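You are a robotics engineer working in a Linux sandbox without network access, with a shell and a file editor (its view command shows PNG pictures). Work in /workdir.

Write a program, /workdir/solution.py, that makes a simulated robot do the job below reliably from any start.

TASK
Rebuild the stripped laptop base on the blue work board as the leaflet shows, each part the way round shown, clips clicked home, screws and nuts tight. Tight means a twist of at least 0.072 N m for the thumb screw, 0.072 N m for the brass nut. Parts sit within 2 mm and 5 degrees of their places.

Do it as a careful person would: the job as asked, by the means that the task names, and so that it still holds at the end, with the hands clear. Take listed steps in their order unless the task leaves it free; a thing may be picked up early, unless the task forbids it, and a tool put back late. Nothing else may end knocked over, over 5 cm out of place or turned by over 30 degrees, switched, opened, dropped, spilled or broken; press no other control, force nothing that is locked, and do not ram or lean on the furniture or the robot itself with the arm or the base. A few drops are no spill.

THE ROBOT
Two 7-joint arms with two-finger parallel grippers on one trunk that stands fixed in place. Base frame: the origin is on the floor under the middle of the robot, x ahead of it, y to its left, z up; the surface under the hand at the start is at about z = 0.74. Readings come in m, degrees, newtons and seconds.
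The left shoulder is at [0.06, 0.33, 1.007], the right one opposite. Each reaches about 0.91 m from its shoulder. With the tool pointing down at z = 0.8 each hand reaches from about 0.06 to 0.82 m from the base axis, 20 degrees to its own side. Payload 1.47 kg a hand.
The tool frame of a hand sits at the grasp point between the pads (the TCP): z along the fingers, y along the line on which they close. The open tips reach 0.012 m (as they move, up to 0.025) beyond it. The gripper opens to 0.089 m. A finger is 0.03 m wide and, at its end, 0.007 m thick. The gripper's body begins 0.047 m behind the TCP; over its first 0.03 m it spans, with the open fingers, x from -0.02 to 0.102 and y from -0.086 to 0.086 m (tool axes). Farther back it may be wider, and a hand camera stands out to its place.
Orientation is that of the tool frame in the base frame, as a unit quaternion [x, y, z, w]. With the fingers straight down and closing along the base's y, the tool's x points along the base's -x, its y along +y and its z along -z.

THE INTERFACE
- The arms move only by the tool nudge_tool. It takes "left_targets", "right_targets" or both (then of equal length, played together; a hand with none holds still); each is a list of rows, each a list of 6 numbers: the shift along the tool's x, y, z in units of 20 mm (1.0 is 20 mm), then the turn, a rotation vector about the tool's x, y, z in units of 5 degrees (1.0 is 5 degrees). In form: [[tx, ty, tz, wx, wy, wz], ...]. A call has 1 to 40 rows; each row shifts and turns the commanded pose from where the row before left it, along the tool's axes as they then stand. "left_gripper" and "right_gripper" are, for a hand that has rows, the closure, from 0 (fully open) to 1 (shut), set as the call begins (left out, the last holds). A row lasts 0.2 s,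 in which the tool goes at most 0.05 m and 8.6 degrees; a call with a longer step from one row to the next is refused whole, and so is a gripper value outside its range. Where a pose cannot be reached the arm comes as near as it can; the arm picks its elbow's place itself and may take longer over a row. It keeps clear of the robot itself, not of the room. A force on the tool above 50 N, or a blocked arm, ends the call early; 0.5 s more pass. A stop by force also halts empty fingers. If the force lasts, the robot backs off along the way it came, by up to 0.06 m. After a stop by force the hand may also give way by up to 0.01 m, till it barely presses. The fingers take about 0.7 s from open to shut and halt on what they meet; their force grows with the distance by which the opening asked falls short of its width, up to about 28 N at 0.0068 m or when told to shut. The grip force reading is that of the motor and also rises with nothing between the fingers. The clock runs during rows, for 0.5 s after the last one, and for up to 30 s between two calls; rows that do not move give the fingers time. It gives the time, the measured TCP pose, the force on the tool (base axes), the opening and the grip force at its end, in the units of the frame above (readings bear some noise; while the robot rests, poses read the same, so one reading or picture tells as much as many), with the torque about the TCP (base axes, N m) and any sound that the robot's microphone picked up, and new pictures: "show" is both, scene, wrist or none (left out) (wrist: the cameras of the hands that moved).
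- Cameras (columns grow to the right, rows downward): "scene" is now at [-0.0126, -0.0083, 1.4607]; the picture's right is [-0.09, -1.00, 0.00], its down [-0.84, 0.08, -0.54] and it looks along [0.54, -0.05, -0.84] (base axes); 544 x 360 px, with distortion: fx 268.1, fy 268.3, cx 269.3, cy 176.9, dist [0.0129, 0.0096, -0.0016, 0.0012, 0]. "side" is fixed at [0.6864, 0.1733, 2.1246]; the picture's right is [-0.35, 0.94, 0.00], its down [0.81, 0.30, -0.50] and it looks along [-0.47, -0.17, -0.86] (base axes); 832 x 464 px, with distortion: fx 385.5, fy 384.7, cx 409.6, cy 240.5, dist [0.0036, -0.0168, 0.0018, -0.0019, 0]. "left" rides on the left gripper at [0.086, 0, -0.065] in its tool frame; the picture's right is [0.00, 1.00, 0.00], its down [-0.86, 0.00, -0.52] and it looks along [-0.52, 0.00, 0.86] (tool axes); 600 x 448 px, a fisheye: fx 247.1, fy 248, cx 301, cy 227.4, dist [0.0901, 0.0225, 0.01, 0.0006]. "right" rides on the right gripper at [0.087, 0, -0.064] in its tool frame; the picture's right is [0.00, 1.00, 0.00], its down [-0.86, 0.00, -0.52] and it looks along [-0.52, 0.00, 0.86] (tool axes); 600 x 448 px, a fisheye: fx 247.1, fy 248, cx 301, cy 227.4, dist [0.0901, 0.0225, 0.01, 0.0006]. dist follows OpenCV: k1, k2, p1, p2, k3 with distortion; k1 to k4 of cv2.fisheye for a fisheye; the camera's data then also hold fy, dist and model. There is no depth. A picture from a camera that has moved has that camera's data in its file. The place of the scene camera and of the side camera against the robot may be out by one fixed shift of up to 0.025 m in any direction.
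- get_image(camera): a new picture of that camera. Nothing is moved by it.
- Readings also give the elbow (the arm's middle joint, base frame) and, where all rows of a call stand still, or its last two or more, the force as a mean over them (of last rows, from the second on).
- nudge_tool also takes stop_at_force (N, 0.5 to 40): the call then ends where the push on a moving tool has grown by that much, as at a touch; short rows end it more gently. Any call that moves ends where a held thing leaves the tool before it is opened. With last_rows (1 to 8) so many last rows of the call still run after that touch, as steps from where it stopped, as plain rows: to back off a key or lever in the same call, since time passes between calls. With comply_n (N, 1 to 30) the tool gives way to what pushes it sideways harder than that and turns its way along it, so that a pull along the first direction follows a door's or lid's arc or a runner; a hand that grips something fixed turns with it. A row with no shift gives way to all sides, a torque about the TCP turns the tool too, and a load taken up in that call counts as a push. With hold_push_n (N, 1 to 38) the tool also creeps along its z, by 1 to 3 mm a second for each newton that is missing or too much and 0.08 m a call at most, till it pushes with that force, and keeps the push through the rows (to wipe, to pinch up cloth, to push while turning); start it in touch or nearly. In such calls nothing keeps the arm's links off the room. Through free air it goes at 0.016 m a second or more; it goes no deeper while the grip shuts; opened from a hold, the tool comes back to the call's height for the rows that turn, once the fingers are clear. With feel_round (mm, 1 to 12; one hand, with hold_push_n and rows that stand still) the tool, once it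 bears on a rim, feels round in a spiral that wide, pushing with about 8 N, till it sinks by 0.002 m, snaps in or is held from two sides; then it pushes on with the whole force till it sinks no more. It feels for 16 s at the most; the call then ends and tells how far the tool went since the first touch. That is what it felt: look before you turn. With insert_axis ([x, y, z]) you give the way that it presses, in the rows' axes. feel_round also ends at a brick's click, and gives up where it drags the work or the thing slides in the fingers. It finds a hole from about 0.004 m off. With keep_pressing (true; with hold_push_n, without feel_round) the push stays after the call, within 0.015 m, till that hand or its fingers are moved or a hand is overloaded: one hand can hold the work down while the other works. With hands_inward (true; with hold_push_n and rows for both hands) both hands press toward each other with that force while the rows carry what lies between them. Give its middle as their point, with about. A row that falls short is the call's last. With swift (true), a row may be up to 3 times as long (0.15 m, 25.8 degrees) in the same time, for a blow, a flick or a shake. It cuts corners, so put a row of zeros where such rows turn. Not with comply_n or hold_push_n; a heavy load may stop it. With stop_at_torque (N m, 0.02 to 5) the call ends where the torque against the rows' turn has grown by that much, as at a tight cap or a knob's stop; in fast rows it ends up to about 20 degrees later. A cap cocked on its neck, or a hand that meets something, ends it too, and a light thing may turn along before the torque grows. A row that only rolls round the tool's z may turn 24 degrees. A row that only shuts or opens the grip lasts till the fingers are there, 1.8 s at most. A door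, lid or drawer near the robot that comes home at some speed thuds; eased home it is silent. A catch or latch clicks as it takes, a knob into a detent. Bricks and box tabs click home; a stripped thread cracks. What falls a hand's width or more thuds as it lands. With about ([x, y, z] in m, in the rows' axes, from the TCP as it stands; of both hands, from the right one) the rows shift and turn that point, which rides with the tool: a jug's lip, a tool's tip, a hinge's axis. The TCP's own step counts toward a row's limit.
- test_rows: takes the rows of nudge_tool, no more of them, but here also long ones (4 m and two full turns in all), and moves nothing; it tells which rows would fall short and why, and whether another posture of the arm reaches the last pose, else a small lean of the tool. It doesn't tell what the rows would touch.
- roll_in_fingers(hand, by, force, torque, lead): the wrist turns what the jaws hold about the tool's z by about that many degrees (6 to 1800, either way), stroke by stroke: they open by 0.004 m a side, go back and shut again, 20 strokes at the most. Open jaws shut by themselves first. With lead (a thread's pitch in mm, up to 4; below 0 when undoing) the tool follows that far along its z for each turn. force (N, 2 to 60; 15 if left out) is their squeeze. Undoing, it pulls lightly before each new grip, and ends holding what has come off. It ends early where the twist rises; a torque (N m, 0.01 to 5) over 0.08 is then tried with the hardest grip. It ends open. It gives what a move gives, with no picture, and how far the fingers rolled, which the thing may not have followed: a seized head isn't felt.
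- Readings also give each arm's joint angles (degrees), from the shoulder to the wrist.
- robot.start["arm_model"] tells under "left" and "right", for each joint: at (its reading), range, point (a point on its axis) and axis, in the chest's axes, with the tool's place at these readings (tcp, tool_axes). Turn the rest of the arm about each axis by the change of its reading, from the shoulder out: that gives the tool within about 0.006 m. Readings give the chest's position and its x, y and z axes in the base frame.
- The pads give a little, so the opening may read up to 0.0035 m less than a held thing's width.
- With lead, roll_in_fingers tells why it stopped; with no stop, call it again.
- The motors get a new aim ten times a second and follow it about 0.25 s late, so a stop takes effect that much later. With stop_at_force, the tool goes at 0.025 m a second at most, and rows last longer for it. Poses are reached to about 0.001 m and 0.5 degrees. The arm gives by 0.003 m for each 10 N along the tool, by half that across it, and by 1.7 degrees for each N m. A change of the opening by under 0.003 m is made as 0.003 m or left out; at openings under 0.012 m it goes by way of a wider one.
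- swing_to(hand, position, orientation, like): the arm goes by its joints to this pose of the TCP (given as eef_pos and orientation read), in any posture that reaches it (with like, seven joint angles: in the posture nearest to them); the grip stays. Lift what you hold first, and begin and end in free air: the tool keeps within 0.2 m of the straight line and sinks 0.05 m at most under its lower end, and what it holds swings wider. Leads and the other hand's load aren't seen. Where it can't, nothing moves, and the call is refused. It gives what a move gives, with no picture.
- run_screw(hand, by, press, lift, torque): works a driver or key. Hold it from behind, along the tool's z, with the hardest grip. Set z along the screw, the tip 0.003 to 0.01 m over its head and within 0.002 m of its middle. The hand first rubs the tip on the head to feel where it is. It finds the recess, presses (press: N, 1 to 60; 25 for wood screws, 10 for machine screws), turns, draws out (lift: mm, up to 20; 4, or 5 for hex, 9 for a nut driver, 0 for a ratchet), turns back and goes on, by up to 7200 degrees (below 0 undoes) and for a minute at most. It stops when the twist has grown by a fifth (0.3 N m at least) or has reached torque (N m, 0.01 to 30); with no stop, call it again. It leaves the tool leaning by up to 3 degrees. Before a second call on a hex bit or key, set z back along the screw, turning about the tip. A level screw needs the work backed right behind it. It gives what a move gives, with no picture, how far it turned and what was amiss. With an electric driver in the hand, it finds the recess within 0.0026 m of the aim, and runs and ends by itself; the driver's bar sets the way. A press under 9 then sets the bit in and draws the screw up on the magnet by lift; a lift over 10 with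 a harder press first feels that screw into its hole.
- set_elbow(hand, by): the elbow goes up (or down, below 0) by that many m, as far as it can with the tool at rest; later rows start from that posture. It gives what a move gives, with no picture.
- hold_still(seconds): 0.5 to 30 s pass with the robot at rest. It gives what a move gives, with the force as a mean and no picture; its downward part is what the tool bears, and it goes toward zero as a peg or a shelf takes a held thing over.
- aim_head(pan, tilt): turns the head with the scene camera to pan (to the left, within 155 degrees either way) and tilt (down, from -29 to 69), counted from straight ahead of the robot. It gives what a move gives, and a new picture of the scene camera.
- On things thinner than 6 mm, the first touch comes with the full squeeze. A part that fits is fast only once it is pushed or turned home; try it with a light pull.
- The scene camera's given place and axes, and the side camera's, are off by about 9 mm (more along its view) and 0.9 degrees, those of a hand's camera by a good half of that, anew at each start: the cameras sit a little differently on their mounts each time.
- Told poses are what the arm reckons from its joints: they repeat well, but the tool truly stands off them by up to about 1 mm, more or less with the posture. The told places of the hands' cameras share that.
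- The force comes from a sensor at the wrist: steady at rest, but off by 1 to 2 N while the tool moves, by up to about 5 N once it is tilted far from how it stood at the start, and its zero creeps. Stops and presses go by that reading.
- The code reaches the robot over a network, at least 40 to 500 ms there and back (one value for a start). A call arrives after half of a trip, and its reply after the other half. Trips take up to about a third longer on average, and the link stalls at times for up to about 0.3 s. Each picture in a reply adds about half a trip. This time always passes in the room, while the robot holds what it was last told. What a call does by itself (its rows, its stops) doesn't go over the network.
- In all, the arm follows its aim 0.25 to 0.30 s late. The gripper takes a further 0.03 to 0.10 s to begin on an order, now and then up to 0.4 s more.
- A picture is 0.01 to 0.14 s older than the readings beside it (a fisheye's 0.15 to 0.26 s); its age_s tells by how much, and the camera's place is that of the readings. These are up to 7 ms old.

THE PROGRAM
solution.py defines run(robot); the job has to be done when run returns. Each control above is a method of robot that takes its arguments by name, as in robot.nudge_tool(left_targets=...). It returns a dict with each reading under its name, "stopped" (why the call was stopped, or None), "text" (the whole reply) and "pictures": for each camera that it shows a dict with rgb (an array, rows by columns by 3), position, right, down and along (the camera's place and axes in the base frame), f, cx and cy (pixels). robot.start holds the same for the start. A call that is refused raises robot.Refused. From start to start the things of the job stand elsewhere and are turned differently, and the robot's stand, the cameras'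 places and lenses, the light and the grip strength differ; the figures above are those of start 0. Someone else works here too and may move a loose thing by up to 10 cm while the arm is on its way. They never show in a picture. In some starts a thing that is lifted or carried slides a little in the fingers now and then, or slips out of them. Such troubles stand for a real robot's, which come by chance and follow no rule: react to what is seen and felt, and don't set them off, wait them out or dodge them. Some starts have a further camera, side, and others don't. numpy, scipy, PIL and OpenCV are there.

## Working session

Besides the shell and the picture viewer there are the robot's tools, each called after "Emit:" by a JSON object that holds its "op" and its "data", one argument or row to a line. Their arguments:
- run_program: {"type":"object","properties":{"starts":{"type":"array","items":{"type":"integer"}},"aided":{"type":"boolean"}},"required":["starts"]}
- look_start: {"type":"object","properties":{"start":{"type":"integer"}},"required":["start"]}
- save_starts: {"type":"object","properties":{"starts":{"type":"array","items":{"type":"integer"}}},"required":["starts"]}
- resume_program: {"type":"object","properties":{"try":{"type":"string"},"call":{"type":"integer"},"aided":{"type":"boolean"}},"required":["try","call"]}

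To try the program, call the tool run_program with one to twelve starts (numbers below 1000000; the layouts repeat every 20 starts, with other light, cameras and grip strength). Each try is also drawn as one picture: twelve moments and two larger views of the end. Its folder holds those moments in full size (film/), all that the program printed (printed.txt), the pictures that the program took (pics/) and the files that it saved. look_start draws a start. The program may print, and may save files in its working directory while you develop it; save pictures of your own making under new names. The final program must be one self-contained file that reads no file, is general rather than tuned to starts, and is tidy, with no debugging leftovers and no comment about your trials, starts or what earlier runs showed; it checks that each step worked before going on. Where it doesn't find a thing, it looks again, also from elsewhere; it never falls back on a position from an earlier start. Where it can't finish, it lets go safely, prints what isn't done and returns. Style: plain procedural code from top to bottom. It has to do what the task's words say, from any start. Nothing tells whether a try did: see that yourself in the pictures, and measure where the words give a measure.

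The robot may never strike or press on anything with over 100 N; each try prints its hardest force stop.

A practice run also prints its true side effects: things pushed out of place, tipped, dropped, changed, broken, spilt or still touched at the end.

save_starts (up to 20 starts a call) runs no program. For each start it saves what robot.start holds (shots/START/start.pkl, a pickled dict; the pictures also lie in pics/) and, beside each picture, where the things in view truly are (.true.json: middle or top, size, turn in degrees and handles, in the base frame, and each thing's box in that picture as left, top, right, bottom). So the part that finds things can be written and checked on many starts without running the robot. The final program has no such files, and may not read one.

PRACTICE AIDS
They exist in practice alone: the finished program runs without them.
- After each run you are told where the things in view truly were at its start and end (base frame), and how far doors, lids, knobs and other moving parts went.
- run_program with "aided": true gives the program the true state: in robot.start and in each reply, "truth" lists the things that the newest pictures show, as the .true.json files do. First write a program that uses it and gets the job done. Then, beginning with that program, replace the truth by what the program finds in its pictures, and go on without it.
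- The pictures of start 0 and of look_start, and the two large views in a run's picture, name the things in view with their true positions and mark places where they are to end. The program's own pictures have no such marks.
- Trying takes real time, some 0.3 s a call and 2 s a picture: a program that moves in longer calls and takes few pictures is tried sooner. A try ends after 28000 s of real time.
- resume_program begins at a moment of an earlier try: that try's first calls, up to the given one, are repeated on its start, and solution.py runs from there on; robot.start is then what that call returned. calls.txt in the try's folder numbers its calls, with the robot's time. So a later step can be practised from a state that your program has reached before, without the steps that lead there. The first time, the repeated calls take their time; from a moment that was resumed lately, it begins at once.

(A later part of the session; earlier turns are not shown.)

View /workdir/runs/011_start1/film.png

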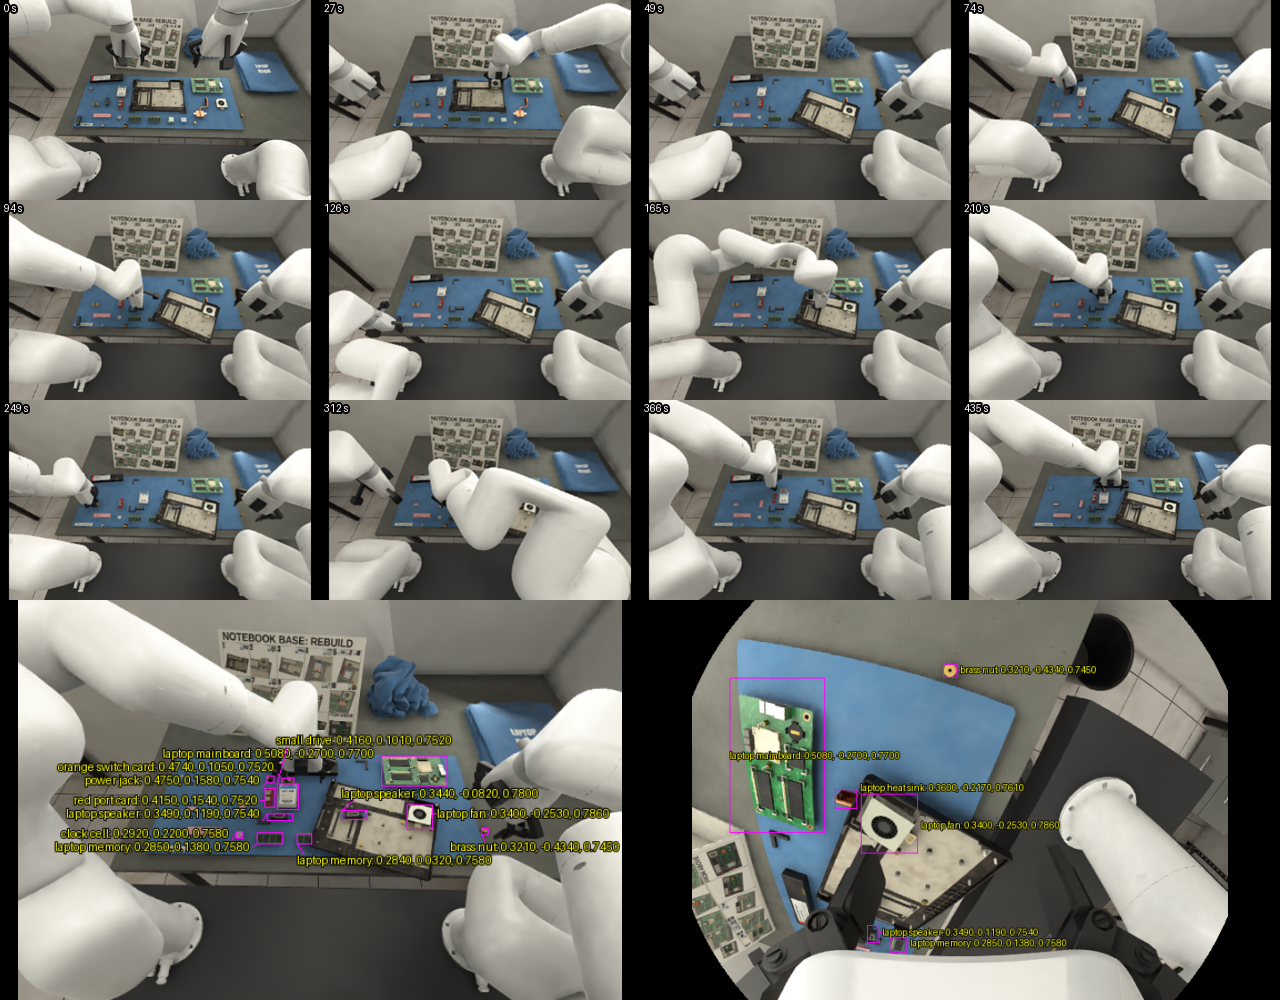

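```bash
cd /workdir/runs; grep -l offered 01*/log.txt; for r in $(grep -l offered 011*/log.txt | head -2); do echo == $r; cut -c1-200 $r | grep -v -E 'examined|slip|STATE' | sed -n '/STEP 8/,$p' | head -52; done
```

```text
011_start19/log.txt
011_start3/log.txt
== 011_start19/log.txt
  23 p008   32.4 STEP 8 screw
  25 p009   35.5 plan right offer [[-21.77   0.23 -10.2 ] r[ 0.5 90.  -0.5]] 20.67 0.06 0.74
  27 p010   38.1 plan right put [[ 0.    0.   30.41] r[127.3 127.3   0. ]] 20.60 0.10 0.69
  29 p011   40.3 plan right put [[ 0.    0.   30.41] r[127.3 127.3   0. ]] 20.60 0.10 0.65
  31 p011   44.6 down -0.31 [0.07 0.38 0.31] 20.40 [0.  0.1 0.2]
  32 p011   46.2 shut [[-0.05  2.1   3.67] r[-0.6 -0.   0.1]] 0.00 [-0.6 -0.1  7.2] 17.7
  37 p012   56.6 plan left offer [[ -0.    21.77 -10.2 ] r[ 69.3  69.3 -69.3]] 20.67 40.15 0.64
  39 p013   62.7 plan left offer [[  0.22  21.77 -10.2 ] r[ 69.7  69.  -69.7]] 20.67 0.00 0.55
  41 p013   66.4 down 0.34 [-0.48  0.92 -0.34] 20.00 [ 0.   0.2 -0.1]
  42 p013   67.5 shut [[ 0.45 -0.79  0.34] r[-0.1 -0.1 -0.2]] 12.40 [ 0.3  0.3 -0.2] 24.2
  43 p014   67.5 in hand [-0.58  0.14  0.17] [ 0.    0.94 -0.06] 0.52
  47 p015   78.7 offered [ 0.56 -1.54  4.04] 0.87 [[-69.93   1.97 -31.34] r[-0.   0.1 -0. ]]
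  49 p016   80.5 offered [-0.56  2.26  0.53] 0.82 [[  1.5    0.77 -27.53] r[ 0.  -0.1  0. ]]
  51 p016   83.7 down -0.05 [0.22 0.08 0.05] 20.00 [-1.9 -0.4  0.9]
  52 p016   84.7 shut [[-0.12 -0.3   0.16] r[-0.   0.1 -0. ]] 12.40 [-2.1 -0.5  0.7] 24.0
  53 p017   84.7 in hand [-0.63 -0.13 -0.04] [-0.12 -0.45  0.01] 0.53
  62 p020   98.5 in hand [-0.68 -0.14 -0.04] [-0.08 -0.04  0.  ] 0.64
  62 p020   98.5 host mainboard [-0.14 -0.41  0.24] [0.03 0.07 0.19] 0.50
  63 p020   99.9 hover [[ 0.04 -0.05  7.56] r[ 0.1  0.2 -0.2]]
  64 p020  101.7 touch [[-0.29 -0.21  3.27] r[ 0.   0.3 -0.2]] [0.1 0.1 0.7] [ 0.   -0.01  0.01]
  66 p021  119.2    !! nudge_tool the right tool went since the first touch: [0.0001, 0.0, -0.002]
  66 p021  119.2 felt [[-0.16 -0.7   1.07] r[-0.6 -0.   1.1]] [-1.   3.   4.9]
  68 p022  121.5 turned [[0.16 0.2  0.76] r[  -0.3   -0.4 -104.7]] [-1.6  2.2  3.5] [0.11 0.03 0.01]
  69 p022  123.6 turned [[ 0.61 -0.83  0.66] r[  0.2   0.6 150.6]] [-0.6  3.8  2.9] [ 0.13 -0.02 -0.01]
  70 p022  124.9 eased [[ 0.61 -0.83  0.66] r[  0.2   0.6 150.6]] [0.  4.3 1. ]
  72 p023  126.6 opened [[ 0.69 -0.78  0.66] r[  0.2   0.6 150.6]] [-0.3  0.   0.6]
  76 p024  133.2 TOP 1.40 TRUE [-64.  22.  14.] yaw 134.0 tilt 0
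  79 p024  136.9 grip depth 3.90 -0.00
  80 p024  187.6    !! roll_in_fingers fingers rolled: 720.0 | strokes: 5
  80 p024  187.6 rolled [-0.27  0.39 -3.  ] 18.80 [-0.2  0.   0.5]
  84 p025  194.2 TOP 0.40 TRUE [-64.  22.  13.] yaw 135.0 tilt 0
  87 p025  197.7 grip depth 2.90 0.20
  88 p025  251.5    !! roll_in_fingers fingers rolled: 720.0 | strokes: 5
  88 p025  251.5 rolled [ 1.03 -0.11 -3.  ] 18.00 [-0.2  0.1  0.4]
  92 p026  258.5 TOP -0.50 TRUE [-64.  22.  12.] yaw 136.0 tilt 0
  95 p026  261.9 grip depth 2.00 -0.20
  96 p026  310.7    !! roll_in_fingers fingers rolled: 417.0 | strokes: 5 | stopped: the twist at the wrist rose to the torque asked for
  96 p026  310.7 rolled [ 0.03  0.39 -4.3 ] 16.80 [-0.4  0.2  0.7]
 100 p027  317.5 TOP -1.20 TRUE [-64.  22.  11.] yaw 72.0 tilt 0
 101 p027  319.2 STEP 9 screw
 105 p028  326.9 plan right offer [[-21.77   0.19 -10.2 ] r[ 0.4 90.  -0.4]] 20.67 2.22 0.62
 107 p029  329.6 plan right put [[ 0.    0.   30.41] r[127.3 127.3   0. ]] 20.60 9.63 0.67
 109 p030  332.5 plan right put [[ 0.    0.   30.41] r[127.3 127.3   0. ]] 20.60 9.69 0.57
 111 p030  336.9 down -0.15 [ 0.1  -0.4   0.15] 20.80 [-0.1 -0.1  0.5]
 112 p030  338.1 shut [[-0.8   0.44 -0.05] r[ 0. -0.  0.]] 11.60 [-0.2  0.   0.4] 19.6
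 113 p031  338.1 in hand [-0.98  0.06 -0.01] [-0.   -0.97 -0.01] 0.45
 118 p033  346.1 in hand [-0.91 -0.43 -0.25] [-0.11  0.02 -0.  ] 0.49
 118 p033  346.1 host mainboard [-0.81 -0.42 -0.  ] [ 0.   -0.03 -0.25] 0.55
 119 p033  347.5 hover [[-0.5  -0.13  6.94] r[-0.1 -0.2 -0.1]]
 120 p033  349.2 touch [[ 0.03 -0.05  2.14] r[-0.1 -0.2 -0.1]] [0.2 0.2 0.9] [ 0.02 -0.01  0.  ]
 122 p034  366.7    !! nudge_tool the right tool went since the first touch: [-0.0057, 0.0034, 0.0002]
 122 p034  366.7 felt [[1.08 5.76 1.75] r[-0.8  0.4 -0.2]] [ 1.  -2.7  7.5]
== 011_start3/log.txt
  23 p008   29.7 STEP 8 screw
  26 p009   37.4 plan left offer [[-21.77   0.12 -10.2 ] r[ 0.3 90.  -0.3]] 20.67 37.44 0.69
  28 p010   39.9 plan left offer [[-21.77   0.34 -10.2 ] r[ 0.7 90.  -0.7]] 20.67 37.10 0.52
  30 p010   43.4 down 5.50 [ 0.58  0.2  -5.5 ] 20.30 [ 0.1 -0.2 -0.4]
  33 p011   46.8 plan left offer [[-21.77   0.56 -10.2 ] r[ 1.2 90.  -1.2]] 17.66 39.97 0.67
  35 p012   49.2 plan left put [[ 0.    0.   30.41] r[127.3 127.3   0. ]] 20.60 0.01 0.64
  37 p013   51.2 plan left put [[ 0.    0.   30.41] r[127.3 127.3   0. ]] 20.60 0.02 0.63
  39 p013   55.0 down 1.11 [-0.42  0.48 -1.11] 20.30 [-0.9 -0.5  2.8]
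  40 p013   56.0 shut [[-1.57 -0.73  4.11] r[ 0.3 -0.1 -0.1]] 0.00 [-1.1 -0.6  7.3] 22.2
  44 p014   61.2 plan left offer [[ -0.    21.77 -10.2 ] r[ 69.3  69.3 -69.3]] 20.67 34.76 0.63
  46 p015   64.0 plan left offer [[  0.22  21.77 -10.2 ] r[ 69.7  69.  -69.7]] 20.67 34.92 0.49
  48 p015   67.5 down 5.42 [ 0.85  0.46 -5.42] 20.30 [0. 0. 0.]
  51 p016   70.9 plan left offer [[  0.44  21.77 -10.2 ] r[ 70.1  68.7 -70.1]] 17.66 41.96 0.53
  53 p017   73.3 plan left offer [[  0.65  21.77 -10.2 ] r[ 70.5  68.5 -70.5]] 17.66 41.04 0.52
  55 p017   76.9 down 5.19 [-0.31 -0.64 -5.19] 17.60 [-0.1  0.1  0.4]
  58 p018   80.3 plan left offer [[  0.87  21.76 -10.2 ] r[ 71.   68.2 -71. ]] 15.16 42.69 0.64
  60 p019   82.7 plan left offer [[  1.13  21.75 -10.2 ] r[ 71.5  67.9 -71.5]] 20.65 42.57 0.52
  62 p019   86.4 down 5.83 [-0.24  0.37 -5.83] 21.20 [0.1 0.2 0.4]
  63 p019   88.0 STEP 9 screw
  65 p020   90.0 plan left offer [[  1.34  21.74 -10.2 ] r[ 71.9  67.6 -71.9]] 15.14 42.71 0.68
  67 p021   92.4 plan left offer [[  1.56  21.73 -10.2 ] r[ 72.3  67.3 -72.3]] 15.14 45.25 0.47
  69 p021   95.9 down 0.55 [ 0.42 -0.46 -0.55] 14.80 [-0.1  1.7  1. ]
  70 p021   96.9 shut [[-0.08  0.23  0.35] r[0.1 0.1 0.2]] 12.10 [-0.2 -0.3 -0.1] 21.0
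  71 p022   96.9 in hand [0.41 0.23 0.15] [ 0.01 -0.04 -0.1 ] 0.44
  75 p023  105.3 offered [ 0.29 -1.97  2.1 ] 0.89 [[-70.6    0.19 -32.  ] r[-0.2 -0.   0.4]]
  77 p024  106.8 offered [-0.46  0.2  -0.67] 0.58 [[  0.27   0.39 -24.66] r[0.1 0.1 0. ]]
  79 p024  109.7 down -0.73 [-0.07 -0.33  0.73] 19.30 [-0.1 -0.3  0.2]
  80 p024  110.6 shut [[ 0.07  0.13 -0.66] r[ 0.5 -0.1 -0. ]] 12.10 [ 0.  -1.3  0.1] 18.5
  81 p025  110.6 in hand [-1.26 -0.31 -0.41] [-0.09 -0.01  0.  ] 0.65
  90 p028  126.2 in hand [-1.16 -0.2  -0.69] [-0.05 -0.21 -0.  ] 0.60
  90 p028  126.2 host mainboard [-0.11 -1.39 -0.29] [ 0.03  0.29 -0.11] 0.52
  91 p028  127.3 hover [[ 0.65 -0.25  6.75] r[-0.1  0.2  0.2]]
  92 p028  129.4 touch [[ 0.24 -0.35  0.64] r[ 0.1 -0.3  0.2]] [ 0.1 -0.1  0.6] [ 0.01  0.02 -0.01]
  94 p029  146.7    !! nudge_tool the right tool went since the first touch: [0.0008, -0.0003, 0.0]
  94 p029  146.7 felt [[-0.85 -0.71  0.64] r[ 0.1 -0.  -1.3]] [-1.7 -1.5  6.3]
  96 p030  148.8 turned [[-0.14  0.23  0.75] r[   0.5    0.4 -105. ]] [-1.8 -0.8  3.8] [-0.04  0.05  0.01]
  97 p030  150.8 turned [[-0.12 -0.27  0.74] r[ -0.2  -0.4 150. ]] [-2.3 -1.7  5.6] [-0.02  0.08  0.02]
  98 p030  151.9 eased [[-0.12 -0.27  0.84] r[ -0.2  -0.4 150. ]] [0.3 0.2 0.6]
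 100 p031  153.0 opened [[-0.17 -0.18  0.94] r[ -0.2  -0.4 150. ]] [ 0.1 -0.4  0.7]
 104 p032  159.1 TOP 1.06 TRUE [ 28. -66.  14.] yaw 17.0 tilt 0
 107 p032  162.2 grip depth 3.56 -0.64
 108 p032  211.0    !! roll_in_fingers fingers rolled: 720.0 | strokes: 5
 108 p032  211.0 rolled [ 0.45 -0.58 -2.64] 18.70 [ 0.4 -0.2  0.2]
 112 p033  217.2 TOP 0.06 TRUE [ 28. -66.  13.] yaw 17.0 tilt 0
 115 p033  220.3 grip depth 2.56 -0.14
 116 p033  268.6    !! roll_in_fingers fingers rolled: 720.0 | strokes: 5
 116 p033  268.6 rolled [-0.25  0.22 -2.54] 18.40 [ 0.4 -0.2  0.4]
 120 p034  274.9 TOP -1.14 TRUE [ 28. -66.  12.] yaw 17.0 tilt 0
 123 p034  277.8 grip depth 1.36 0.26
 124 p034  280.2    !! roll_in_fingers fingers rolled: 0.0 | strokes: 0 | stopped: the jaws are shut, and hold nothing
 124 p034  280.2 rolled [ 0.15 -0.28 -1.24] 0.00 [ 0.7 -0.7  1.3]
 128 p035  286.7 TOP -1.14 TRUE [ 28. -66.  12.] yaw 16.0 tilt 0
```

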